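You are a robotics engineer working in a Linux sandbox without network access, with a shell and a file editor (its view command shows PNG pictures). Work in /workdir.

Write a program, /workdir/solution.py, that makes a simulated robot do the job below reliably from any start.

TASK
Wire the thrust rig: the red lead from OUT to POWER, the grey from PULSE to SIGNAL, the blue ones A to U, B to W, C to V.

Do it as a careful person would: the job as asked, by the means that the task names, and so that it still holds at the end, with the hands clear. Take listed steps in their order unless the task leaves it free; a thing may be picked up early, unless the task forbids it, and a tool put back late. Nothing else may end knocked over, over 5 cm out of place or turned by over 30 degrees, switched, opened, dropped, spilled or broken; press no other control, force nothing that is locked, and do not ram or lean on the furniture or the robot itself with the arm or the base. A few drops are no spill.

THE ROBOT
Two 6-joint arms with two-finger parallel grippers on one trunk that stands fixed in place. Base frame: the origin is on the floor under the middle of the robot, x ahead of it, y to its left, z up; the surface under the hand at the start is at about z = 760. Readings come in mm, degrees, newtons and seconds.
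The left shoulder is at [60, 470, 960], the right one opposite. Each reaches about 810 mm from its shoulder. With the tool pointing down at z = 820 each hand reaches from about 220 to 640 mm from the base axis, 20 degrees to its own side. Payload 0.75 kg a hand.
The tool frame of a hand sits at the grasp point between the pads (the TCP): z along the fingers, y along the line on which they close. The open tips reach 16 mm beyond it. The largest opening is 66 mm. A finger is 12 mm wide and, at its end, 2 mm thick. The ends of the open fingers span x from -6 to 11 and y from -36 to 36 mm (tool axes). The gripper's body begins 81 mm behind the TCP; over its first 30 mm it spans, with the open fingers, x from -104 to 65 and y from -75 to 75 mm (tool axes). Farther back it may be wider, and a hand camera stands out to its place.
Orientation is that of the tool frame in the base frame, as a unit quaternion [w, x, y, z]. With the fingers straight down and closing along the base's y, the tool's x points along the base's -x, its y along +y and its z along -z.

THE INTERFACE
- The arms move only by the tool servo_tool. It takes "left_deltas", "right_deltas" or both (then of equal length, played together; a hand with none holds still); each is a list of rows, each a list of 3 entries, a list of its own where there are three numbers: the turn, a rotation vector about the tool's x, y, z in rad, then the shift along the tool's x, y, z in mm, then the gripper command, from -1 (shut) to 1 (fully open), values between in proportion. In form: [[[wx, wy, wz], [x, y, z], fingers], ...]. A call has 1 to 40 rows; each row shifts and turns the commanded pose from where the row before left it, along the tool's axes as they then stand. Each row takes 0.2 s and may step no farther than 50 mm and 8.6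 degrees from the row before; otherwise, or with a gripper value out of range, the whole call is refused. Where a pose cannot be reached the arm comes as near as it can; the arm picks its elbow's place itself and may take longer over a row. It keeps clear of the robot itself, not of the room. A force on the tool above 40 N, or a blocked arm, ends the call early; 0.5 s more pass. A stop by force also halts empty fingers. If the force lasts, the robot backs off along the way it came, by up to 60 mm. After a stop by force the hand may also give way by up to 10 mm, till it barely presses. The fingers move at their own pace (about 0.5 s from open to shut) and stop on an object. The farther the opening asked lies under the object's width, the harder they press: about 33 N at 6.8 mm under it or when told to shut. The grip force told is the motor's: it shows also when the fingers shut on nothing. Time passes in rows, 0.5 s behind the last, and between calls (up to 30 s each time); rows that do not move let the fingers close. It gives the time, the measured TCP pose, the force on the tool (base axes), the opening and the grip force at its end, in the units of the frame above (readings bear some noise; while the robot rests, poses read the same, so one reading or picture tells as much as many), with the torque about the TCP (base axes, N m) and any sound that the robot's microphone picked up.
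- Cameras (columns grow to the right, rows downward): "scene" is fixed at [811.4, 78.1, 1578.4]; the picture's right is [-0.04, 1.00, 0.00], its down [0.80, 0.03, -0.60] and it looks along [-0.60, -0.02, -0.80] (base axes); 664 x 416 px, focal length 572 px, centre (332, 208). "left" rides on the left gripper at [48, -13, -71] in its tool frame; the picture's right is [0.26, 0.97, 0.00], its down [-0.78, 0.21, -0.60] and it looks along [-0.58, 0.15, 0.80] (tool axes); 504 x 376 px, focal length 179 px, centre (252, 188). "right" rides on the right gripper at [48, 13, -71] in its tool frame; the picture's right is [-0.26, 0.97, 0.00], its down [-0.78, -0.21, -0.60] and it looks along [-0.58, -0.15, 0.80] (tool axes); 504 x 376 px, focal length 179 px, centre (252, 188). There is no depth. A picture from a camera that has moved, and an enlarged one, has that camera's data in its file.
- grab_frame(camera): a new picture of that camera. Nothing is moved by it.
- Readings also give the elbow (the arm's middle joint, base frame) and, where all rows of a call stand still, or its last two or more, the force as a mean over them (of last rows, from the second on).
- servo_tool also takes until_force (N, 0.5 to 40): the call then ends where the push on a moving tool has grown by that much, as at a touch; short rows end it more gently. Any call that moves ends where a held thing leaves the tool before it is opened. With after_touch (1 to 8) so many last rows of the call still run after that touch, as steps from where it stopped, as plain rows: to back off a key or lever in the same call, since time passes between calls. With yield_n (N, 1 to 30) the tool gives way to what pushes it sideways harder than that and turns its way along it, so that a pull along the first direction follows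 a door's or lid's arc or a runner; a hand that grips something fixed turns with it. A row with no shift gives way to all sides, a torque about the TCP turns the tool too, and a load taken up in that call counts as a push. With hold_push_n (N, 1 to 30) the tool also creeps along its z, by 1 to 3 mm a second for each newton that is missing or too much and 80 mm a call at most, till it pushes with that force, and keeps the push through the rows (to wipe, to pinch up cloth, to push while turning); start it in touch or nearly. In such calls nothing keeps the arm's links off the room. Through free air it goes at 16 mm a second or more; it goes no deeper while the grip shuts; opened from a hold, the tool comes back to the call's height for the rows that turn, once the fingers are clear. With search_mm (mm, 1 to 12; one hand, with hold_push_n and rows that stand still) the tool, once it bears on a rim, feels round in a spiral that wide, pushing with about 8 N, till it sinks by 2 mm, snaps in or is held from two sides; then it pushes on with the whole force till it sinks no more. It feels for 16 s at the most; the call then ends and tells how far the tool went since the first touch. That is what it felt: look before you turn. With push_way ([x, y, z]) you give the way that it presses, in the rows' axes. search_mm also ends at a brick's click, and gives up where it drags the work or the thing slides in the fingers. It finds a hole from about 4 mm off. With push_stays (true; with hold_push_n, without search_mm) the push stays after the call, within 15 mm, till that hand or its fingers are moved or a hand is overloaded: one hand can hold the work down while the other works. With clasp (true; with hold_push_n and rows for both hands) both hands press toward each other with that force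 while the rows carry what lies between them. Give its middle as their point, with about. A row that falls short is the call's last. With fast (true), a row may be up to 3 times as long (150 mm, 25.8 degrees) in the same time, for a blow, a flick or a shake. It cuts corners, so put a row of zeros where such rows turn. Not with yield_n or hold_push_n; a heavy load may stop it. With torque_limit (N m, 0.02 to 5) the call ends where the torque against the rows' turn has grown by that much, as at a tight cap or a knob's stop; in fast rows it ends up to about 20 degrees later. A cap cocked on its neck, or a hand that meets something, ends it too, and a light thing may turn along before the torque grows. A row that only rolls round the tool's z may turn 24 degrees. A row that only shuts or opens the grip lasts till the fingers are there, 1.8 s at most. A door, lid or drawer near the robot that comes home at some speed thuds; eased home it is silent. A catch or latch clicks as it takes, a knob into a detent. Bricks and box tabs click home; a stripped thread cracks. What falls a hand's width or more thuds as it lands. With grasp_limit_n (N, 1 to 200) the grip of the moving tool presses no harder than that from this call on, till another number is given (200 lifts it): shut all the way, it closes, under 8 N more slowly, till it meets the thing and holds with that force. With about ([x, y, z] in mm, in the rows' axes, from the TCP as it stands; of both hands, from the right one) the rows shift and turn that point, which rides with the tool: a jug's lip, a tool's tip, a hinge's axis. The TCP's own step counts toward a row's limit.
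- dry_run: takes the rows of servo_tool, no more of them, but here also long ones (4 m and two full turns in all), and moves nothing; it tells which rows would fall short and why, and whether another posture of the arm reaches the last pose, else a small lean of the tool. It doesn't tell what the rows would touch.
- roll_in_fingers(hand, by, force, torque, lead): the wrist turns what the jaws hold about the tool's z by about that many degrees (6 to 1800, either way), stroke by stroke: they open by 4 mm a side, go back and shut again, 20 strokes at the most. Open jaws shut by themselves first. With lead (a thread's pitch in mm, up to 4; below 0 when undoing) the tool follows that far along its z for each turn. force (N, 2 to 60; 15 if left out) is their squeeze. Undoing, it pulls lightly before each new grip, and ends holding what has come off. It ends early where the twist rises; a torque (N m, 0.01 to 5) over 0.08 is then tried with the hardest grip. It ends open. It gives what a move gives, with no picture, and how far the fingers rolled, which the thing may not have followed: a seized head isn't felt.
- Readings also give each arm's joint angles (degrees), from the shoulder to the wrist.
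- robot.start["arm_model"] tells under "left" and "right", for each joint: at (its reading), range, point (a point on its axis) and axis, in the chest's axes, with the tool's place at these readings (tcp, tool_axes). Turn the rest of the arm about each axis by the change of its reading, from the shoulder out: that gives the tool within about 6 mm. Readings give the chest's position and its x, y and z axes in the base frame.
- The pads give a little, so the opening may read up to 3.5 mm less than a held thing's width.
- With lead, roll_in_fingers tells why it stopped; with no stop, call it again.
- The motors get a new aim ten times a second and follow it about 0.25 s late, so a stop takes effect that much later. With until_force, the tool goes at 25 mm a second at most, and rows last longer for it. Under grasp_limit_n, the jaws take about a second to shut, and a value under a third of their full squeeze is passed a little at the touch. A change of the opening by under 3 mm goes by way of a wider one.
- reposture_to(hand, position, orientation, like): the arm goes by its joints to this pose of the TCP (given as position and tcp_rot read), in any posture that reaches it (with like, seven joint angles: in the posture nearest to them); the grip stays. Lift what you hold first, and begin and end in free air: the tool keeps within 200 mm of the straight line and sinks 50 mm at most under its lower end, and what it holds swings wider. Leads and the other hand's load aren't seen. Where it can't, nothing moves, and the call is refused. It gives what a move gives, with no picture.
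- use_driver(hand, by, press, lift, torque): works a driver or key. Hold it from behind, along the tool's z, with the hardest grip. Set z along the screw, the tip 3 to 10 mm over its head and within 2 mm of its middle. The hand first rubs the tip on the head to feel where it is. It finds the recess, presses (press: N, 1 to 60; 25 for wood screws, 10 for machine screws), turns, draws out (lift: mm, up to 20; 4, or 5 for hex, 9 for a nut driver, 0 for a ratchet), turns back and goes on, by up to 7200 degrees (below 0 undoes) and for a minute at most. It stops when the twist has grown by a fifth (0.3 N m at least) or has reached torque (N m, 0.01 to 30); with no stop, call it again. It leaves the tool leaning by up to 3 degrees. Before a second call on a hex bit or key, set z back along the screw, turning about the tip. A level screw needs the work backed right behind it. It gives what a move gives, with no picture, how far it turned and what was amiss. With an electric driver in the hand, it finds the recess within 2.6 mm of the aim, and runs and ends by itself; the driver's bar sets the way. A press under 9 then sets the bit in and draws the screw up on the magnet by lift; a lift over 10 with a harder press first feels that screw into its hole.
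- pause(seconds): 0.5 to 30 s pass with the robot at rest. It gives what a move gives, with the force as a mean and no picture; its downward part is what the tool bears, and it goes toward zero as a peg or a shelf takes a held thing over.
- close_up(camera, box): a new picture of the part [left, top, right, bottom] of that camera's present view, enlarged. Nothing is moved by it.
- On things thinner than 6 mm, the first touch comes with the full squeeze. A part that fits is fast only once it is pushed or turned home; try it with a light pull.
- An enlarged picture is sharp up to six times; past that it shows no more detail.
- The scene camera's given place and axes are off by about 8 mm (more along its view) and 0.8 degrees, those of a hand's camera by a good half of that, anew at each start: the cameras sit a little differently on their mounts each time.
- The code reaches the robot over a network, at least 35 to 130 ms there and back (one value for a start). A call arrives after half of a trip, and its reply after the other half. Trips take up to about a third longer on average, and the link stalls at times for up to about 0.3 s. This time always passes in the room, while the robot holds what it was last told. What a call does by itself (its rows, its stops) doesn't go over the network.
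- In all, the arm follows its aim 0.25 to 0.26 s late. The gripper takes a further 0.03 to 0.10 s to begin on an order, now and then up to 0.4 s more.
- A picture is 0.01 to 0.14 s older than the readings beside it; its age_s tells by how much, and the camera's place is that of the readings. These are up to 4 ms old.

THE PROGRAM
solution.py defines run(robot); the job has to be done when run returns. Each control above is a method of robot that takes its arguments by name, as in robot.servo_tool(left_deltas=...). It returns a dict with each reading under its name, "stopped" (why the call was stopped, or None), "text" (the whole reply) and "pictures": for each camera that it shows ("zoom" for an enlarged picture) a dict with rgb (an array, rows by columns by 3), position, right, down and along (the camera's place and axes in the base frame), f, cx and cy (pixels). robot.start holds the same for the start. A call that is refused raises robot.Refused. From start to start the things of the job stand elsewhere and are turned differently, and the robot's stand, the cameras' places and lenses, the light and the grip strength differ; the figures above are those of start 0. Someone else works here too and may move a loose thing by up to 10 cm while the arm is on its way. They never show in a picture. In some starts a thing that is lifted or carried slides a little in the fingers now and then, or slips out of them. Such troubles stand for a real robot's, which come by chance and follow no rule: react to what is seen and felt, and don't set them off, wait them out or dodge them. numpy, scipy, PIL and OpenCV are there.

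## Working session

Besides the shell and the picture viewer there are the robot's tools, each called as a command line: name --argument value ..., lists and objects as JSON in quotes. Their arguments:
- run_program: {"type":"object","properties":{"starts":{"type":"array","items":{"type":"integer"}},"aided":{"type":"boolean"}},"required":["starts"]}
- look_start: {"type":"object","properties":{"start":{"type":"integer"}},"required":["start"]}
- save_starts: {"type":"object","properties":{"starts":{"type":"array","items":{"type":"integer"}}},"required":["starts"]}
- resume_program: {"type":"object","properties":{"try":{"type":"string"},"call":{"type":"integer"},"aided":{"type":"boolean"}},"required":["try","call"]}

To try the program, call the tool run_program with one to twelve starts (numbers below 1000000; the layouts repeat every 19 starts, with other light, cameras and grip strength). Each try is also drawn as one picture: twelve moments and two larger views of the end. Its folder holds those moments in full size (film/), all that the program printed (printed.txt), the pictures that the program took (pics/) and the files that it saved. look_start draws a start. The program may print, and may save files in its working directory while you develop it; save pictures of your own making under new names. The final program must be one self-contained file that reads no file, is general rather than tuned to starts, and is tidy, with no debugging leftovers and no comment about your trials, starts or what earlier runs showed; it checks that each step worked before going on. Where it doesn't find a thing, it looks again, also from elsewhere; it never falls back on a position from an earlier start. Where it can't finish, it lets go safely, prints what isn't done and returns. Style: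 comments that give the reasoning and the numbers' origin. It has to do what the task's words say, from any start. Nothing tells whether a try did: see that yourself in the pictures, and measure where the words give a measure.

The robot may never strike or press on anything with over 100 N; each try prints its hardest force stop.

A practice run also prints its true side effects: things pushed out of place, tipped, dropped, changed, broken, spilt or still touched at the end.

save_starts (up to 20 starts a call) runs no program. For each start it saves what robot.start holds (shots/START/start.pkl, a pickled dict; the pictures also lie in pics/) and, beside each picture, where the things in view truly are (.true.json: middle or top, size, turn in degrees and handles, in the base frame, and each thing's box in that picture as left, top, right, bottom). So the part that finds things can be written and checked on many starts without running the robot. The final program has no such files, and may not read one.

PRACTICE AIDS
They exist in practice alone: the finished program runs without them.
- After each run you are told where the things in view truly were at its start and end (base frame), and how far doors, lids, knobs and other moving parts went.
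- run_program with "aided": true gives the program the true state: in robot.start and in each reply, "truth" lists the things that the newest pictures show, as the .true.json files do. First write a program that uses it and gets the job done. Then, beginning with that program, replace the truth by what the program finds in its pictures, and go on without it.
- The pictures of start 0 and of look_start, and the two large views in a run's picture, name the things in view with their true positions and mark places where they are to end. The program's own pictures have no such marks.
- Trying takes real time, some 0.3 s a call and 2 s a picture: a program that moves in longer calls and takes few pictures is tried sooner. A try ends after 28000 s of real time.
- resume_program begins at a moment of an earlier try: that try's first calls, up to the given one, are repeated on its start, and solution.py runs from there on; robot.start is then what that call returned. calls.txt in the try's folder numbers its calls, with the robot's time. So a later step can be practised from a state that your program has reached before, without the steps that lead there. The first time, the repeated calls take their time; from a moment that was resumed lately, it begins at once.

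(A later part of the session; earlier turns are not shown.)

```bash
cd /workdir && cat src/80_job.py
```

```text
# ---------------------------------------------------------------------------------------------------
# The job
# ---------------------------------------------------------------------------------------------------

HELD_WIDTH = (10.3, 13.3)  # the 13 mm body reads 11.8 between the soft pads; with a cable beside it, more
CABLE_WIDTH = (0.5, 4.5)  # a cable reads 1.1 to 2.7
PRESS_FORCES = (17, 22, 26, 29, 31, 31)  # a plug snaps home at 15 to 25 N
WIGGLE = ((0, 1), (0, 3), (3.5, 1.5), (3.5, -1), (0, -2.5), (-3.5, -1), (-3.5, 1.5), (0, 1))  # about 1 N a mm


class Job:
    def __init__(self, robot):
        self.body = Body(robot)
        self.arms = self.body.arms
        self.rig = Rig(self.arms)
        self.room = Room(self.rig)
        self.failed = []  # where the fingers have closed in vain
        self.laid = collections.Counter()  # how often each lead has been brought to its lane
        self.last_trouble = None

    # ----- getting about

    def travel(self, goals, rest=2):
        """Empty hands to their goals, raising the shoulder on the way by as much as the room needs."""
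        paths, share = {}, np.linspace(0, 1, 9)[:, None]
        for arm, goal in goals.items():
            for raised in (0, 3, 6, 10, 15, 22):
                path = arm.q + share * (goal - arm.q) - np.sqrt(4 * share * (1 - share)) * np.eye(6)[1] * raised * DEG
                poses = [arm.pose(q) for q in path]
                gaps = np.array([self.room.clearance(*pose, max(arm.width, arm.opening)) for pose in poses])
                heights = np.array([pose[0][2] for pose in poses]) - self.rig.table
                if (gaps[1:-1].min() >= min(25, gaps[0], gaps[-1])
                        and heights[1:-1].min() >= min(heights[0] + 15, heights[-1] + 15, 100)):
                    break
            paths[arm] = path[1:] if raised else goal
        self.body.move(paths, 45.0, rest)

    def go_alone(self, arm, goal):
        """One hand to its goal, the other out of the way beside its own shoulder."""
        other = self.body.other(arm)
        self.travel({arm: goal, other: self.parked(other)})

    def parked(self, arm):
        return arm.solve([270, arm.sign * 420, 980], hand_axes(0, 10 * DEG))

    def reach(self, arm, tcp, tool):
        q = arm.solve(tcp, tool)
        if q is None:
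            raise Trouble("the %s arm does not reach %s" % (arm.side, np.round(tcp)))
        return q

    def slide(self, arm, poses, step, free=True):
        """Through poses that lie close together, so that the wrist has no call to turn over."""
        path = [self.reach(arm, *pose) for pose in poses]
        if np.abs(np.diff([arm.q] + path, axis=0)).max() > 220 * DEG:
            raise Trouble("the %s wrist is at its limit" % arm.side)
        self.body.move({arm: path}, step, free=free)

    # ----- calibration

    def gaze(self, arm, target, azimuth, elevation, distance, roll):
        """Angles at which the camera sees the target just clear of the fingertips (degrees given)."""
        direction = turn(UP * azimuth * DEG) @ [np.cos(elevation * DEG), 0, -np.sin(elevation * DEG)]
        tool = turn(direction * roll * DEG) @ hand_axes(azimuth * DEG, (73 - elevation) * DEG)
        return arm.solve(target - direction * distance - tool @ arm.eye()[0], tool)

    def find_rig(self):
        blind = list(self.arms)
        for x, y, z, yaw, pitch in ((300, 170, 930, 10, 45), (270, 130, 950, 0, 55), (340, 210, 940, 25, 42),
                                    (250, 220, 920, 20, 55), (330, 130, 960, 0, 38)):
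            self.body.move({arm: self.reach(arm, [x, arm.sign * y, z], hand_axes(-arm.sign * yaw * DEG, pitch * DEG))
                            for arm in blind}, rest=2)
            for arm in list(blind):
                view = self.body.look(arm)
                pixels = spot_rings(view)
                log(0, "first", arm.side, len(pixels))  # DBG
                if pixels:
                    self.rig.sightings.append((view, pixels, 1.0))
                    blind.remove(arm)
            if not blind:
                return self.rig.fit(8)
        raise Trouble("the row of sockets is not to be seen")

    def calibrate(self, arm):
        """The readings are degrees off, so each arm is calibrated on the rings: from far and from many
        sides, then in the postures of plugging in. Last the camera finds its own fingertips."""
        rig, body = self.rig, self.body
        for k, (along, azimuth, elevation, distance, roll) in enumerate((
                (130, 0, 38, 240, 0), (190, 35, 38, 220, 0), (200, -5, 38, 180, 25), (150, -50, 40, 200, -10),
                (0, -40, 35, 230, 10), (20, -15, 50, 190, -20))):
            target = rig.world([0, arm.sign * along, 0])
            q = self.gaze(arm, target, arm.sign * azimuth, elevation, distance, arm.sign * roll)
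            if q is not None:
                self.go_alone(arm, q)
                tcp, tool = arm.pose()
                rings = np.array([rig.socket(name) for name in SOCKETS])
                rays = unit(np.vstack([rings, target]) - tcp - tool @ arm.eye()[0])
                facing = (rays[:-1] @ rig.axes[:, 0] > 0.4) & (rays[:-1] @ rays[-1] > 0.8)
                rig.sight(body.look(arm, np.vstack([rings[facing], target]), 16), 16 if k < 4 else 8)
        for name in ("A", "POWER", "PULSE", "OUT") if arm.sign > 0 else ("B", "C", "U", "W"):
            tools = [hand_axes(0, 25 * DEG, -arm.sign * roll * DEG) for roll in (0, 10, 20, 30)]
            postures = [arm.solve(rig.socket(name) + rig.axes @ [-40, 0, 25] - tool @ PAD, tool) for tool in tools]
            for q in sorted((q for q in postures if q is not None), key=lambda q: -min(q[2], 72 * DEG))[:1]:
                self.go_alone(arm, q)
                rig.sight(body.look(arm, rig.socket(name), 25), 6, [name])
        self.go_alone(arm, self.reach(arm, rig.world([-130, arm.sign * 350, 90]), hand_axes(-arm.sign * 20 * DEG, 0)))
        for opening in (66, 40):
            body.grip(arm, opening)
            tcp, tool = arm.pose()
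            view = body.look(arm, [tcp + tool @ [6, side * opening / 2, 14] for side in (-1, 1)], 10)
            corners = finger_corners(view)
            if corners:
                rig.sightings.append((view, corners, 0.7))
                rig.fit()
        log(0, "calibrated", rig.state, arm.errors[18:21], np.array(rig.misses) * 200)  # DBG

    # ----- looking over the table

    def vantage(self, arm, ahead, aside, slant):
        """Angles that put the camera high over the table, its picture's long side along the row."""
        down = np.array([np.cos(slant), 0, np.sin(slant)])
        along = np.array([np.sin(slant), 0, -np.cos(slant)])
        tool = np.column_stack([[0, 1, 0], down, along]) @ arm.eye()[1].T
        wanted = self.rig.world([ahead, arm.sign * aside, 285 - SOCKET_HEIGHT])
        easy = np.array([330, arm.sign * 350, wanted[2]])
        for place in np.linspace(wanted, easy, 15):
            q = arm.solve(place - tool @ arm.eye()[0], tool)
            if q is not None:
                return q
        raise Trouble("the %s camera cannot be put over the table" % arm.side)

    def survey(self, offset=0.0):
        """Both hands look down from several places. Most cables run along the row, so their heights come from
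        views at different distances from it; the last is for what hangs over the table's edge. offset moves
        all of them, for a second opinion."""
        views = []
        for arm in self.arms:
            arm.opening = 6.0  # nearly shut, the fingers hide least
        places = (-50, 200, 21), (-120, 380, 40), (-230, 310, 38), (-265, 135, 58), (-110, 150, 18)
        for ahead, aside, slant in places:
            self.travel({arm: self.vantage(arm, ahead - offset / 2 - 12 * arm.sign, aside + offset, (slant + 2 * arm.sign) * DEG)
                         for arm in self.arms})
            views += [self.body.look_ahead(arm) for arm in self.arms]
        keep("survey", views=views, filled=sorted(self.room.filled))  # DBG
        keep("end", rig=self.rig.state, errors={a.side: a.errors for a in self.arms})  # DBG
        survey = Survey(self.rig, views, self.room.filled)
        log(0, "SURVEY m%.0f" % survey.margin, " ".join("%s%s(%d,%d,%.1f|%d s%.2f L%d/%d)" % (p.colour[0], p.socket or "", *(self.rig.local(p.middle) + [0, 0, 35]), p.heading / DEG, p.support, path_lengths(p.cable)[-1], p.bends) for p in survey.plugs))  # DBG
        return survey

    # ----- taking and laying down

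    def descend(self, arm, grasp, plug):
        """Open fingers round a plug. It is looked at twice on the way, which shows whether it is still there
        and, from the two heights, exactly where."""
        arm.opening = grasp.opening
        self.go_alone(arm, self.reach(arm, *grasp.pose(HOVER)))
        views, seen = [], plug
        for above in (16.0, 0.0):
            views.append(self.body.look(arm, seen.at(-15), 28))
            masks = {view: behind_fingers(view, 1.5) for view in views}
            seen = fit_plug(plug, views, [3, 3, 1, 3, 3, 8], (4, 3, 2, 1.5, 1, 1),
                            lambda view, points: pixel_values(masks[view], view.project(points)) > 0)
            keep("hover", v=views[-1], g=plug, f=seen)  # DBG
            log(1, "hover", seen.middle - plug.middle, seen.middle[2] - self.rig.table, seen.axes[2, :2] / DEG, seen.support)  # DBG
            if seen.support < 0.35:
                raise Trouble("the %s plug is not where it was" % plug.colour)
            there = grasp.moved(plug.middle, np.r_[seen.middle[:2], plug.middle[2]], wrap(seen.heading - plug.heading))
            self.slide(arm, [there.pose(above)], 12 if above else 5, free=bool(above))
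        log(1, "down", (arm.pose()[0] - there.pose()[0]) @ there.frame)  # DBG
        return there, seen

    def take_cable(self, arm, grasp, plug):
        """Pinch a plug's cable, if a look from above shows that it is still there."""
        arm.opening = grasp.opening
        self.go_alone(arm, self.reach(arm, *grasp.pose(HOVER)))
        view = self.body.look(arm, grasp.pad, 35)
        cable = np.vstack([end.cable for end in ends(plug)])
        piece = cable[np.linalg.norm(cable - grasp.pad, axis=1) < 30]
        shifts = np.array(list(itertools.product(np.arange(-4, 4.1), np.arange(-4, 4.1), [0])))
        shares = likeness(view.sample(piece + shifts[:, None]), plug.colour).mean(1)
        keep("hover", v=view, pts=piece)  # DBG
        log(1, "cable seen", shares.max(), shares ** 4 @ shifts / (shares ** 4).sum())  # DBG
        if shares.max() < 0.5:
            raise Trouble("the %s cable is not where it was" % plug.colour)
        grasp = grasp.moved(np.zeros(3), np.average(shifts, 0, shares ** 4), 0.0)
        self.slide(arm, [grasp.pose(12)], 14)
        self.slide(arm, [grasp.pose(-0.5)], 5, free=False)
        log(1, "down", (arm.pose()[0] - grasp.pose()[0]) @ grasp.frame)  # DBG
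        self.body.grip(arm, 0)
        log(0, "cable width", arm.width)  # DBG
        if not CABLE_WIDTH[0] < arm.width < CABLE_WIDTH[1]:
            width = arm.width
            self.failed.append(grasp.pad)
            self.let_go(arm, max(grasp.opening, width + 6), grasp.frame[:, 2])
            raise Trouble("the fingers closed to %.1f mm, which is not one cable" % width)

    def let_go(self, arm, opening, up):
        """Open just enough, and leave the way the fingers came."""
        self.body.grip(arm, opening)
        tcp, tool = arm.pose()
        self.slide(arm, [(tcp + up * height, tool) for height in (20, 45)], 12)

    def take(self, arm, grasp, plug):
        """Grasp a plug; returns its pose in the tool frame."""
        grasp, seen = self.descend(arm, grasp, plug)
        self.body.grip(arm, 0)
        log(0, "width", arm.width)  # DBG
        if not HELD_WIDTH[0] < arm.width < HELD_WIDTH[1]:
            width = arm.width
            keep("held", v=self.body.look(arm, seen.middle, 30), g=seen, f=None)  # DBG
            self.failed.append(grasp.pad)
            self.let_go(arm, max(grasp.opening, width + 6), grasp.frame[:, 2])
            raise Trouble("the fingers closed to %.1f mm, which is not a plug held squarely" % width)
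        # Closing centres the plug between the pads and squares it to them; its other three freedoms stay.
        tcp, tool = arm.pose()
        pin = unit(tool.T @ seen.axes[:, 0] * [1, 0, 1])
        middle = tool.T @ (seen.middle - tcp) * [1, 0, 1]
        held = Plug(plug.colour, middle + pin * BODY_LENGTH / 2, np.column_stack([pin, [0, 1, 0], np.cross(pin, [0, 1, 0])]))
        if box_distance(self.rig.local(seen.tip), BOXES) < -1:  # left half in a socket
            self.slide(arm, [(tcp - 16 * self.rig.axes[:, 0], tool)], 4)
        return held

    def carry(self, arm, up, tcp, tool):
        """Lift a plug, bring it well away from the boxes, and over to a pose at the same height. A cable that
        is pushed curls up, so a plug that has to go backwards is mostly turned before it travels."""
        start, axes = arm.pose()
        high = start + up * max(10, self.rig.table + 60 - (start + axes @ PAD)[2])
        here, there = self.rig.local([high + axes @ PAD, tcp + tool @ PAD])
        away = high - self.rig.axes[:, 0] * max(0, 55 + here[0])
        forwards = ramp(unit(there - here) @ -axes[:, 0], -0.3, 0.6)
        turned = turn((0.7 - 0.45 * forwards) * turn_vector(tool @ axes.T)) @ axes
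        midway = here + (0.2 + 0.45 * forwards) * (there - here)
        midway[0] = min(midway[0], 0.85 * here[0], there[0])
        between = self.rig.world(midway) - turned @ PAD, turned
        poses = [(start + up * 10, axes), (high, axes), (away, axes), between, (tcp, tool)]
        self.slide(arm, [pose for pose in poses if pose is not between or arm.solve(*pose) is not None], 18)

    def shift(self, plug, arm, grasp, there):
        self.take(arm, grasp, plug)
        self.carry(arm, grasp.frame[:, 2], *there.pose(HOVER))
        self.slide(arm, [there.pose(14)], 14)
        self.slide(arm, [there.pose()], 6, free=False)
        self.let_go(arm, 22, UP)

    def drag(self, plug, arm, grasp, there):
        self.take_cable(arm, grasp, plug)
        self.failed.append(grasp.pad)
        self.slide(arm, [(tcp, grasp.pose()[1]) for tcp in np.linspace(grasp.pose(8)[0], there.pose(4)[0], 5)], 12)
        self.let_go(arm, 14, grasp.frame[:, 2])

    def move_lead(self, plug, arm, grasp, path):
        self.take_cable(arm, grasp, plug)
        self.body.move({arm: path[:-1]}, 16.0)
        self.body.move({arm: path[-1]}, 10.0, free=False)
        self.let_go(arm, 16, UP)

    # ----- plugging in

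    def see_held(self, arm, held):
        """Where the plug now sits in the fingers; it may have slid or tipped."""
        if arm.width < HELD_WIDTH[0]:
            raise Trouble("the plug has slipped from the fingers")
        view = self.body.look(arm, held.carried(*arm.pose()).at(-12), 20)
        guess = held.carried(view.tcp, view.tool)
        seen = fit_held(view, guess)
        keep("held", v=view, g=guess, f=seen)  # DBG
        log(1, "held", (seen.tip - guess.tip) @ guess.axes, turn_vector(guess.axes.T @ seen.axes) / DEG, seen.support, arm.width)  # DBG
        return seen.carried(-view.tool.T @ view.tcp, view.tool.T)

    def plug_in(self, plug, name, arm, grasp, roll):
        rig, body = self.rig, self.body
        axes, hole, pin = along_frame(rig.axes[:, 0], roll), rig.socket(name), PIN_LENGTH[plug.colour]
        log(0, "PLUG", name, rig.local(plug.middle)[:2], "cost", grasp.cost, arm.side, "pitch", round(grasp.pitch / DEG), "open", grasp.opening, "pad", ((grasp.pad - plug.place) @ grasp.frame)[::2], "lean", round(grasp.frame[2, 1] / DEG), "roll", round(roll / DEG))  # DBG
        held = self.take(arm, grasp, plug)

        def lined_up(tip):
            tool = axes @ held.axes.T
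            return hole + rig.axes @ tip - tool @ held.tip, tool

        def tip_now():
            return (held.carried(*arm.pose()).tip - hole) @ rig.axes

        def with_wrist(q, tip):
            """Angles that put the pin's tip there, with the last three joints as in q."""
            q, lever = q.copy(), held.at(pin - max(0, tip[0]))
            for _ in range(4):
                tcp, tool = arm.pose(q)
                jac = arm.jacobian(arm.true_joints(q), tcp + tool @ lever)[:3, :3]
                q[:3] += np.linalg.solve(jac, hole + rig.axes @ np.r_[min(0, tip[0]), tip[1:]] - tcp - tool @ lever)
            return q

        def advance(tips, step, free=False):
            # Only the first three joints move: they keep their direction, so their friction stays put.
            body.move({arm: [with_wrist(arm.q, tip) for tip in np.atleast_2d(tips)]}, step, free=free)
            log(1, "advance", np.atleast_2d(tips)[-1], 0, "->", tip_now(), turn_vector(axes.T @ held.carried(*arm.pose()).axes) / DEG, arm.force, "wiggle" * (np.ndim(tips) > 1))  # DBG

        # No farther from the boxes than the plug lay, or its cable would sweep over what lies in front.
        self.carry(arm, grasp.frame[:, 2], *lined_up([np.clip(rig.local(plug.middle)[0] + 10, -70, -40), 0, 25]))
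        self.slide(arm, [lined_up([-32, 0, 18])], 14)
        misses = []
        for attempt in range(7):
            self.slide(arm, [lined_up([-23, 0, 2])], 12)
            held = self.see_held(arm, held)
            # The wrist is set so that the pin is straight when it is deep in, where it would otherwise jam.
            body.move({arm: with_wrist(self.reach(arm, *lined_up([pin - 4, 0, 0])), [-15, 0, 0])}, 5)
            advance([-8.5, 0, 0], 3, free=True)
            advance([-5, 0, 0], 2, free=True)
            view = body.look(arm, hole, 14)
            offset = pin_offset(view, held.carried(view.tcp, view.tool), hole, rig.axes[:, 1:].T)
            keep("near", v=view, g=held.carried(view.tcp, view.tool), name=name)  # DBG
            log(1, "pin", None if offset is None else offset @ rig.axes, PIN_STATS)  # DBG
            if offset is not None:
                held = held.carried(view.tool.T @ np.clip(0.9 * offset, -2, 2), np.eye(3))
            aim = next_aim(misses, 1.1 if offset is None else 0.5)
            for short in (-3, -1.2):
                advance(np.r_[short, aim], 2, free=True)
            advance(np.r_[4, aim], 1.5)
            stubbed = tip_now()[1:]
            if tip_now()[0] < 2.8:  # pushed to all sides in turn, a pin that is on the hole's chamfer slides in
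                advance([np.r_[6, aim + aside] for aside in WIGGLE], 2.5)
            if tip_now()[0] > 1.8:
                advance(np.r_[8, aim], 2)
            if tip_now()[0] > 4.2:
                body.heard = body.heard.replace("snap", "")
                advance(np.r_[pin - 1, aim], 3)
                for force in PRESS_FORCES:
                    body.press(arm, hole, force * rig.axes[:, 0])
                    log(1, "advance", np.r_[pin + 1, aim], force, "->", tip_now(), turn_vector(axes.T @ held.carried(*arm.pose()).axes) / DEG, arm.force, body.heard)  # DBG
                    if "snap" in body.heard:
                        self.room.filled.add(name)
                        self.failed.clear()
                        log(0, "SEATED", name, attempt, force)  # DBG
                        return self.let_go(arm, 21, axes[:, 2])
            keep("near", v=body.look(arm, hole, 14), g=held.carried(*arm.pose()), name=name + " miss")  # DBG
            misses.append(stubbed)
            advance(np.r_[-8, tip_now()[1:]], 4)
        raise Trouble("the plug does not go into %s" % name)

    # ----- deciding

    def begin_lead(self, planner, lead, patient):
        """Bring one of the loose leads to its lane, or, once they all lie well, put this one's first end in."""
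        dispatcher = Dispatcher(planner, LEADS[LEADS.index(lead):], self.laid)
        move = dispatcher.next_to_move()
        if move is not None:
            log(0, "TOW" if len(move[3]) == 6 else "LAY", move[0][0], self.rig.local(move[2].pad)[:2], "cost", move[2].cost, move[1].side, "pitch", round(move[2].pitch / DEG))  # DBG
            self.move_lead(dispatcher.roles[move[0]], *move[1:])
            self.laid[move[0]] += 1
            return self.failed.clear()
        if lead not in dispatcher.roles:
            raise Trouble("no loose lead for %s and %s is to be seen" % lead)
        cost, plug, name = dispatcher.first_end(dispatcher.roles[lead], lead)
        log(1, "first end", cost)  # DBG
        self.work_on(planner, plug, name, patient)

    def work_on(self, planner, plug, name, patient):
        """Put a plug in, or first bring it to where it can be grasped well."""
        cost, *way = planner.direct(plug, name)
        if cost > 4:
            shift, drag = (plan(plug, self.room.filled, name) for plan in (planner.shift, planner.drag))
            log(0, "HARD", name, self.rig.local(plug.middle), cost, shift[0], drag[0], *[self.rig.local(g.pad) for w in (shift, drag) for g in w[2:] if g])  # DBG
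            if min(shift[0], drag[0]) + (2 if patient else 6) < cost:
                return self.shift(plug, *shift[1:]) if shift[0] < drag[0] else self.drag(plug, *drag[1:])
        if cost == np.inf:
            raise Trouble("the plug for %s cannot be got at" % name)
        self.plug_in(plug, name, *way)

    def step(self, survey, lead, patient, doubting):
        """One thing towards this lead. doubting: a survey that leaves something open is worth repeating."""
        planner = Planner(self.room, survey, self.failed)
        colour = SOCKETS[lead[0]][0]
        plugs = [plug for plug in survey.plugs if plug.colour == colour]
        if doubting and len(plugs) < PLUG_COUNT[colour]:
            raise Trouble("a %s plug is not to be seen" % colour)
        if not self.room.filled & set(lead):
            return self.begin_lead(planner, lead, patient)
        name = lead[lead[0] in self.room.filled]
        first = next((plug for plug in plugs if plug.socket in lead), None)
        # The other end is the one that the cable leads to, or else the loose plug that has no loose mate.
        loose = [plug for plug in plugs if not plug.socket]
        single = [plug for plug in loose if not (plug.traced and plug.mate in loose)]
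        if len(single) != 1 and first is not None and first.mate in loose and (first.traced or not doubting):
            single = [first.mate]
        if len(single) != 1:
            raise Trouble("it is not clear which plug is meant for %s" % name)
        self.work_on(planner, single[0], name, patient)

    def recount(self, survey):
        """Strike off a socket whose plug is gone and whose ring lies bare; returns the leads still to wire."""
        for name in self.room.filled - {plug.socket for plug in survey.plugs}:
            if any(self.rig.measure_ring(view, name, 3) is not None for view in survey.views):
                log(0, "LOST", name)  # DBG
                self.room.filled.remove(name)
        return self.unwired()

    def unwired(self):
        return [lead for lead in LEADS if not self.room.filled >= set(lead)]

    def free_hands(self):
        """After trouble: lay down what is still held, in the middle of the free strip, and lift the hand."""
        for arm in (arm for arm in self.arms if arm.opening == 0):
            tcp, tool = arm.pose()
            x, _, z = self.rig.local(tcp + tool @ PAD)
            with contextlib.suppress(Trouble):
                if arm.width > CABLE_WIDTH[0] and z > 16 - SOCKET_HEIGHT:
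                    back = tcp - self.rig.axes[:, 0] * (x + 90)
                    self.slide(arm, [(back, tool), (back - UP * (z + SOCKET_HEIGHT - 16), tool)], 10, free=False)
            with contextlib.suppress(Trouble):
                self.let_go(arm, 22, UP)

    def wire(self):
        self.find_rig()
        for arm in self.arms:
            self.calibrate(arm)
        troubles, steps, given_up = 0, collections.Counter(), []
        while len(given_up) < 2:
            steps[len(self.room.filled)] += 1
            if troubles > 5 or steps[len(self.room.filled)] > (9 if self.room.filled else 18):
                given_up += [lead for lead in self.unwired() if lead not in given_up][:1] or [None]
                troubles = steps[len(self.room.filled)] = 0
                log(0, "GIVEN UP", given_up)  # DBG
            try:
                survey = self.survey(25 * (troubles % 3))
                leads = [lead for lead in self.recount(survey) if lead not in given_up]
                if not leads:
                    break
                self.step(survey, leads[0], not self.room.filled or steps[len(self.room.filled)] < 5, troubles < 1)
                troubles = 0
            except Trouble as trouble:
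                log(0, "TROUBLE", trouble)  # DBG
                troubles, self.last_trouble = troubles + 1, trouble
                self.free_hands()


def next_aim(misses, doubt):
    """Where across the face the hole most likely is, given how many mm the pin's place is in doubt and where
    it has already stubbed. A pin finds its hole from about a millimetre off."""
    places = np.stack(np.meshgrid(*[np.arange(-4, 4.1, 0.2)] * 2), -1)
    chance = (1 + ((places / doubt / [0.8, 1.2]) ** 2).sum(2) / 4) ** -2.5
    for miss in misses:
        chance *= 1 - 0.85 * np.exp(-((places - miss) ** 2).sum(2) / 2)
    return places.reshape(-1, 2)[ndimage.gaussian_filter(chance, 2).argmax()]


def run(robot):
    job = Job(robot)
    try:
        job.wire()
    except Trouble as trouble:
        job.last_trouble = trouble
    with contextlib.suppress(Trouble):
        job.travel({arm: job.parked(arm) for arm in job.arms})
    if job.unwired():
        print("Not wired: %s. Last trouble: %s." % (", ".join(map(" to ".join, job.unwired())), job.last_trouble))
    else:
        print("All five leads are wired.")
```

```bash
cd /workdir && cat src/10_head.py src/20_arm.py
```

```text
"""Wire the thrust rig with two soft, poorly calibrated arms.

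Units are mm, N and radians unless a name or comment says degrees.
"""
import collections
import contextlib
import functools
import itertools

import cv2
import numpy as np
from scipy import ndimage, sparse
from scipy.sparse import csgraph
from scipy.spatial import cKDTree
from scipy.spatial.transform import Rotation

DEG = np.pi / 180
UP = np.array([0.0, 0.0, 1.0])
TABLE_Z = 760.0

# The rig, measured in rectified pictures: four boxes screwed down in one row, their fronts in one
# plane. Each socket: its colour and its place along the row, leftwards from A.
SOCKETS = {
    "OUT": ("red", 245.0), "PULSE": ("grey", 155.0), "POWER": ("red", 84.0), "SIGNAL": ("grey", 42.0),
    "A": ("blue", 0.0), "B": ("blue", -42.0), "C": ("blue", -84.0),
    "U": ("blue", -151.0), "V": ("blue", -195.0), "W": ("blue", -239.0),
}
LEADS = (("OUT", "POWER"), ("PULSE", "SIGNAL"), ("A", "U"), ("B", "W"), ("C", "V"))  # left socket first
SOCKET_HEIGHT = 35.0
RING_RADIUS = 8.2
HOLE_RADIUS = 3.3


class Trouble(Exception):
    """A step did not work; the message says what was seen."""


def unit(v):
    v = np.asarray(v, float)
    return v / np.maximum(np.linalg.norm(v, axis=-1, keepdims=True), 1e-12)


def turn(vector):
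    """The matrix of a rotation vector."""
    return cv2.Rodrigues(np.asarray(vector, float))[0]


def turn_vector(matrix):
    return cv2.Rodrigues(matrix)[0].ravel()


def cross(a, b):
    """np.cross without its overhead, which would dominate the kinematics."""
    return a[..., [1, 2, 0]] * b[..., [2, 0, 1]] - a[..., [2, 0, 1]] * b[..., [1, 2, 0]]


def wrap(angle):
    return (angle + np.pi) % (2 * np.pi) - np.pi


def hand_axes(yaw, pitch, roll=0.0):
    """Tool axes of a hand whose camera looks towards yaw, its fingers pitched that way from straight down."""
    return turn(UP * yaw) @ turn([roll, 0, 0]) @ turn([0, -pitch, 0]) @ np.diag([-1.0, 1.0, -1.0])
# ---------------------------------------------------------------------------------------------------
# Arms
# ---------------------------------------------------------------------------------------------------

JOINTS = [0, 1, 3, 4, 5, 6]  # the third of the seven readings is a dummy
LEVER = np.array([480.0, 500.0, 480.0, 170.0, 200.0, 60.0])  # mm that a held pin moves per radian
FINGER_CORNER = np.array([9.4, 0.0, 16.0])  # of a shut finger's tip, on the camera's side (tool frame)

# What is unknown of an arm, as standard deviations: six joint offsets, six sags (per N m of weight),
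# six backlashes (taken up by the weight), the camera's shift and turn on its mount, its focal length.
ARM_SPREAD = np.r_[np.array([0.6, 0.6, 0.6, 2.5, 2.5, 2.5]) * DEG,
                   np.array([1e-3, 0.05, 0.05, 0.3, 0.3, 0.3]) * DEG,
                   np.array([1e-3, 1e-3, 1e-3, 0.1, 0.1, 0.15]) * DEG,
                   [5.0] * 3, [0.4 * DEG] * 3, 0.001]
STIFFNESS = np.array([150e3, 270e3, 380e3, 63e3, 165e3, 60e3])  # N mm per radian, from force against deflection


class Friction:
    """How far each joint's aim has to lead it before it moves, learnt from every move by a Kalman filter.
    The state: by what shift and turn the robot's aim differs from the one reckoned here (it takes only
    steps and never tells their sum), then each joint's extra lead going backwards and going forwards."""

    def __init__(self, arm):
        self.arm = arm
        self.state = np.zeros(18)
        self.doubt = np.eye(18) * (0.2 * DEG) ** 2
        self.lose_aim()

    def lose_aim(self):
        self.state[:6] = self.doubt[:6] = self.doubt[:, :6] = 0
        self.doubt[:6, :6] = np.diag([6.0] * 3 + [0.8 * DEG] * 3) ** 2

    def model(self, q, way):
        """The usual lead of joints going this way (-1, 0 or 1 each), and what the state adds to it."""
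        forwards = (1 + way) / 2
        lifting = 0.3 + 0.17 * self.arm.error_terms(q)[1, 1]  # the shoulder's friction grows with its load
        usual = forwards * [0.15, 0.65, 0.4, 0.15, 0.25, 0.2] - (1 - forwards) * [0.15, lifting, 0.45, 0.15, 0.25, 0.2]
        shifted = np.linalg.inv(self.arm.jacobian(q, np.array([350.0, self.arm.sign * 150, 850])))
        return usual * DEG, np.hstack([shifted, np.diag(1 - forwards), np.diag(forwards)])

    def lead(self, q, way):
        usual, design = self.model(q, way)
        return usual + design @ self.state

    def learn(self, way, distance, noise):
        """After a move of so many mm through free air. A joint that stood still tells little."""
        usual, design = self.model(self.arm.q, way)
        self.doubt[6:, 6:] += np.kron([[1, 0.3], [0.3, 1]], np.eye(6)) * (0.13 * DEG) ** 2 * (distance + 15) / 200
        spread = design @ self.doubt @ design.T + np.diag(np.where(way, noise, 0.25 * DEG) ** 2)
        gain = self.doubt @ design.T @ np.linalg.inv(spread)
        self.state += gain @ (self.arm.aim - self.arm.q - usual - design @ self.state)
        self.doubt -= gain @ design @ self.doubt


class Arm:
    """One arm: its kinematics as read, its calibration and the pose that it was last told to take."""

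    def __init__(self, start, side):
        self.side = side
        self.sign = 1 if side == "left" else -1
        model = start["arm_model"][side]
        chest = np.array(start["chest position"], float)
        self.zero = np.radians(model["at"])[JOINTS]
        self.limits = np.radians(model["range"])[JOINTS]
        self.points = np.array(model["point"])[JOINTS] + chest
        self.axes = unit(np.array(model["axis"])[JOINTS])
        self.tcp = np.array(model["tcp"]) + chest
        self.tool = Rotation.from_matrix(np.array(model["tool_axes"]).T).as_matrix()
        place, axes = picture_pose(start["pictures"][side])
        self.eye_place = self.tool.T @ (place - self.tcp)
        self.eye_axes = self.tool.T @ axes
        self.errors = np.zeros(len(ARM_SPREAD))
        self.friction = Friction(self)
        self.q = self.zero.copy()
        self.aim = self.zero.copy()
        self.read(start)
        self.opening = self.width

    def chain(self, q):
        """TCP, tool axes, and a point and the direction of each joint's axis."""
        axes, shift = np.eye(3), np.zeros(3)
        points, directions = np.empty((6, 3)), np.empty((6, 3))
        for j in range(6):
            points[j], directions[j] = axes @ self.points[j] + shift, axes @ self.axes[j]
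            axes = axes @ turn(self.axes[j] * (q[j] - self.zero[j]))
            shift = points[j] - axes @ self.points[j]
        return axes @ self.tcp + shift, axes @ self.tool, points, directions

    def jacobian(self, q, point=None):
        tcp, _, points, directions = self.chain(q)
        return np.vstack([cross(directions, (tcp if point is None else point) - points).T, directions.T])

    def error_terms(self, q):
        """What offset, sag and backlash are multiplied by. The masses are rough; the fit scales them."""
        tcp, axes, points, directions = self.chain(q)
        masses = ((1, 0.8, (points[1] + points[2]) / 2), (2, 0.7, (points[2] + points[4]) / 2),
                  (5, 1.0, tcp + axes @ [-10, 0, -120]))
        weight = sum(-0.0098 * mass * cross(directions, centre - points)[:, 2] * (np.arange(6) <= link)
                     for link, mass, centre in masses)
        return np.array([np.ones(6), weight, np.tanh(weight / [1, 1, 1, 0.1, 0.1, 0.02])])

    def true_joints(self, q):
        return q + (self.errors[:18].reshape(3, 6) * self.error_terms(q)).sum(0)

    def pose(self, q=None):
        """Where the tool truly is at these readings."""
        return self.chain(self.true_joints(self.q if q is None else q))[:2]

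    def eye(self):
        """The camera's true pose in the tool frame."""
        return self.eye_place + self.errors[18:21], turn(self.errors[21:24]) @ self.eye_axes

    def unbent(self, place, axes, seed):
        """Joint angles of the ideal arm for a pose, in the seed's posture, and how far off they leave it."""
        q = seed.copy()
        for _ in range(40):
            tcp, now, points, directions = self.chain(q)
            miss = np.r_[place - tcp, 200 * turn_vector(axes @ now.T)]
            if np.abs(miss).max() < 0.01:
                break
            jac = np.vstack([cross(directions, tcp - points).T, 200 * directions.T])
            step = np.linalg.solve(jac.T @ jac + 4 * np.eye(6), jac.T @ miss)
            q += step * min(1.0, 0.5 / np.abs(step).max())
        return q, np.abs(miss).max()

    def solve(self, place, axes):
        """Readings at which the tool truly has this pose, or None. The elbow stays up and the wrist bent
        down, and both stay away from straight, where the robot's own solver would lose the path."""
        place = np.asarray(place, float)
        out = place - 200 * axes[:, 2] - self.points[1]
        bearing = np.arctan2(out[1], out[0])
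        yaw = np.arctan2(-axes[0, 1], axes[1, 1])
        seed = np.array([-self.sign * bearing, 0.3, 1.7, 0.0, 1.1, self.sign * wrap(yaw - bearing)])
        true, miss = self.unbent(place, axes, seed)
        true[5] = wrap(true[5])
        q = 2 * true - self.true_joints(true)
        q += true - self.true_joints(q)
        inside = np.all(q > self.limits[:, 0] + 4 * DEG) and np.all(q < self.limits[:, 1] - 4 * DEG)
        return q if miss < 0.05 and inside and q[2] > 32 * DEG and q[4] > 14 * DEG and abs(q[3]) < 110 * DEG else None

    def read(self, reply):
        """Take a reply's readings. Angles come rounded to 0.1 degrees, which is 1 mm at the hand, so they
        are refined with the TCP's place, which comes to 0.1 mm."""
        q = np.radians(reply[self.side + "_joint angles"])[JOINTS]
        jac = self.jacobian(q)[:3]
        miss = np.array(reply[self.side + "_position"]) - self.chain(q)[0]
        self.q = q + jac.T @ np.linalg.solve(jac @ jac.T + 100.0 ** 2 * np.eye(3), miss)
        self.width = reply[self.side + "_width"]
        self.force = np.array(reply.get(self.side + "_mean force", reply[self.side + "_force"]), float)

    def steps(self, q_from, q_to, step):
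        """Aims from one to the other, at most step mm and 7 degrees apart."""
        change = q_to - q_from
        speeds = np.array([self.jacobian(q_from + part * change) @ change for part in (0, 0.5, 1)])
        rows = max(np.linalg.norm(speeds[:, :3], axis=1).max() / step,
                   np.linalg.norm(speeds[:, 3:], axis=1).max() / (7 * DEG))
        return list(np.linspace(q_from, q_to, int(rows) + 2)[1:])

    def row(self, q_from, q_to):
        place, axes = self.chain(q_from)[:2]
        next_place, next_axes = self.chain(q_to)[:2]
        return [turn_vector(axes.T @ next_axes).tolist(), (axes.T @ (next_place - place)).tolist(),
                float(np.clip(self.opening / 33.0 - 1, -1, 1))]


def picture_pose(picture):
    axes = np.column_stack([picture["right"], picture["down"], picture["along"]])
    return np.array(picture["position"], float), Rotation.from_matrix(axes).as_matrix()


class View:
    """A hand camera's picture with the camera's calibrated pose."""

    def __init__(self, arm, picture):
        self.arm = arm
        self.rgb = np.ascontiguousarray(picture["rgb"], np.uint8)
        self.nominal_f = picture["f"]
        self.centre = np.array([picture["cx"], picture["cy"]]) - 0.5  # pixel centres at whole numbers
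        self.width = arm.width
        place, axes = picture_pose(picture)
        tool = axes @ arm.eye_axes.T
        self.q = arm.unbent(place - tool @ arm.eye_place, tool, arm.q)[0]
        self.locate()

    def locate(self):
        self.tcp, self.tool = self.arm.pose(self.q)
        place, axes = self.arm.eye()
        self.place, self.axes = self.tcp + self.tool @ place, self.tool @ axes
        self.f = self.nominal_f * (1 + self.arm.errors[24])

    def fingertip(self, side):
        return self.tcp + self.tool @ (FINGER_CORNER + [0, side * self.width / 2, 0])

    def project(self, points):
        local = (np.asarray(points) - self.place) @ self.axes
        return local[..., :2] / np.maximum(local[..., 2:], 1e-3) * self.f + self.centre

    def rays(self, pixels):
        flat = (np.asarray(pixels, float) - self.centre) / self.f
        return unit(np.concatenate([flat, np.ones_like(flat[..., :1])], -1) @ self.axes.T)

    def inside(self, pixels, margin=0):
        return np.all((pixels >= margin) & (pixels <= np.array(self.rgb.shape[1::-1]) - 1 - margin), -1)

    def sample(self, points):
        """The colours seen at a two-dimensional array of points."""
        pixels = np.clip(self.project(points), -9999, 9999).astype(np.float32)
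        return cv2.remap(self.rgb.astype(np.float32), pixels, None, cv2.INTER_LINEAR, borderMode=cv2.BORDER_REPLICATE)


class Body:
    """Both arms: moves given as joint angles, and pictures."""

    def __init__(self, robot):
        self.robot = robot
        self.left, self.right = self.arms = Arm(robot.start, "left"), Arm(robot.start, "right")
        self.lens = {arm: robot.start["pictures"][arm.side] for arm in self.arms}
        self.heard = ""

    def other(self, arm):
        return self.right if arm is self.left else self.left

    def play(self, paths):
        """Run equally long lists of joint aims, a row each. Raises Trouble if a call ends early."""
        length = len(next(iter(paths.values())))
        for first in range(0, length, 40):
            rows = {}
            for arm, path in paths.items():
                aims = [arm.aim] + list(path[first:first + 40])
                rows[arm.side + "_deltas"] = [arm.row(a, b) for a, b in zip(aims, aims[1:])]
                arm.aim = np.array(aims[-1])
            short = self.servo(rows)
            if short:
                # The aim is now unknown, but an arm that has come to rest is within its friction of it.
                self.servo({arm.side + "_deltas": [arm.row(arm.q, arm.q)] * 2 for arm in paths})
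                for arm in paths:
                    arm.aim = arm.q.copy()
                    arm.friction.lose_aim()
                raise Trouble("a move ended early: " + short)

    def servo(self, rows):
        """One call; returns why it fell short, if it did."""
        reply = self.robot.servo_tool(**rows)
        for arm in self.arms:
            arm.read(reply)
        self.heard += str(reply.get("heard", ""))
        short = reply["stopped"] or next((key for key in reply if "out of reach" in key), None)
        log_reply(reply, short)  # DBG
        keep("raw", **{a.side: np.r_[a.aim, a.q, a.force, reply[a.side + "_ft_torque"], a.friction.lead(a.q, np.zeros(6))] for a in self.arms}, heard=reply.get("heard"), short=short)  # DBG
        return short

    def move(self, goals, step=35.0, rest=1, free=True):
        """Go straight in joint space through each arm's list of goals, at most step mm a row. Each joint is
        aimed past its goal so that friction leaves it on it. free: the hand touches nothing at the end."""
        paths, ways, starts = {}, {}, {arm: arm.q.copy() for arm in goals}
        for arm, stations in goals.items():
            path, last = [arm.aim], arm.q
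            for goal in np.atleast_2d(stations):
                ways[arm] = np.sign(goal - last) * (np.abs(goal - last) * LEVER > 0.15)
                if len(path) == 1:  # take up the slack first, so that all joints set off together
                    path += arm.steps(arm.aim, last + arm.friction.lead(last, ways[arm]), 35.0)
                path += arm.steps(path[-1], goal + arm.friction.lead(goal, ways[arm]), step)
                last = goal
            paths[arm] = path[1:]
        length = max(map(len, paths.values())) + rest
        self.play({arm: path + path[-1:] * (length - len(path)) for arm, path in paths.items()})
        for arm in goals if free else ():
            distance = np.abs((arm.q - starts[arm]) * LEVER).max()
            arm.friction.learn(ways[arm], distance, (0.04 + 0.003 * min(step, distance)) * DEG)
            log(2, "moved", round(distance), (arm.jacobian(arm.q) @ (arm.q - np.atleast_2d(goals[arm])[-1]))[:3], (arm.q - np.atleast_2d(goals[arm])[-1]) / DEG, ways[arm].astype(int))  # DBG

    def press(self, arm, point, force):
        """Push at a point with a force. The robot stops at a reading of 40 N, and half of that would be the
        friction of shoulder and elbow if they moved. So they only hold, and the wrist does the pushing."""
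        torques = arm.jacobian(arm.true_joints(arm.q), point)[:3].T @ force
        eased, loaded = (arm.q + arm.friction.lead(arm.q, np.sign(torques) * [1, 0, -0.3, 1, 1, 1]) + part * torques / STIFFNESS
                         for part in (0.4, 1))
        self.play({arm: arm.steps(arm.aim, eased, 12.0) + arm.steps(eased, loaded, 7.0) + [loaded]})

    def grip(self, arm, opening):
        """Work the fingers with the joints eased off, so that the hand neither creeps nor springs."""
        eased = arm.q + arm.friction.lead(arm.q, np.zeros(6))
        self.play({arm: arm.steps(arm.aim, eased, 35.0)})
        arm.opening = opening
        self.play({arm: [eased] * 3})

    def look(self, arm, points=None, margin=0.0):
        """A picture; given points, enlarged to show just them and margin mm around."""
        if points is None:
            return View(arm, self.robot.grab_frame(camera=arm.side)["pictures"][arm.side])
        lens = self.lens[arm]
        size = np.array(lens["rgb"].shape[1::-1], float)
        (tcp, tool), (place, axes) = arm.pose(), arm.eye()
        local = (np.atleast_2d(points) - tcp - tool @ place) @ tool @ axes
        depth = np.maximum(local[:, 2:], 10.0)
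        pixels = local[:, :2] / depth * lens["f"] + [lens["cx"], lens["cy"]]
        pad = margin * lens["f"] * np.linalg.norm(local, axis=1, keepdims=True) / depth ** 2
        low, high = np.clip((pixels - pad).min(0), 0, size), np.clip((pixels + pad).max(0), 0, size)
        half = size / 2 * np.clip(((high - low) / size).max(), 1 / 6, 1)  # sharp up to six times
        middle = np.clip((low + high) / 2, half, size - half)
        box = np.round(np.r_[middle - half, middle + half]).astype(int).tolist()
        return View(arm, self.robot.close_up(camera=arm.side, box=box)["pictures"]["zoom"])

    def look_ahead(self, arm):
        """The upper half of the view, which the fingers leave free, enlarged twice in two pictures."""
        height, width = (side // 2 for side in self.lens[arm]["rgb"].shape[:2])
        parts = [self.robot.close_up(camera=arm.side, box=[left, 0, left + width, height])["pictures"]["zoom"]
                 for left in (0, width)]
        return View(arm, dict(parts[0], rgb=np.hstack([part["rgb"] for part in parts])))
```

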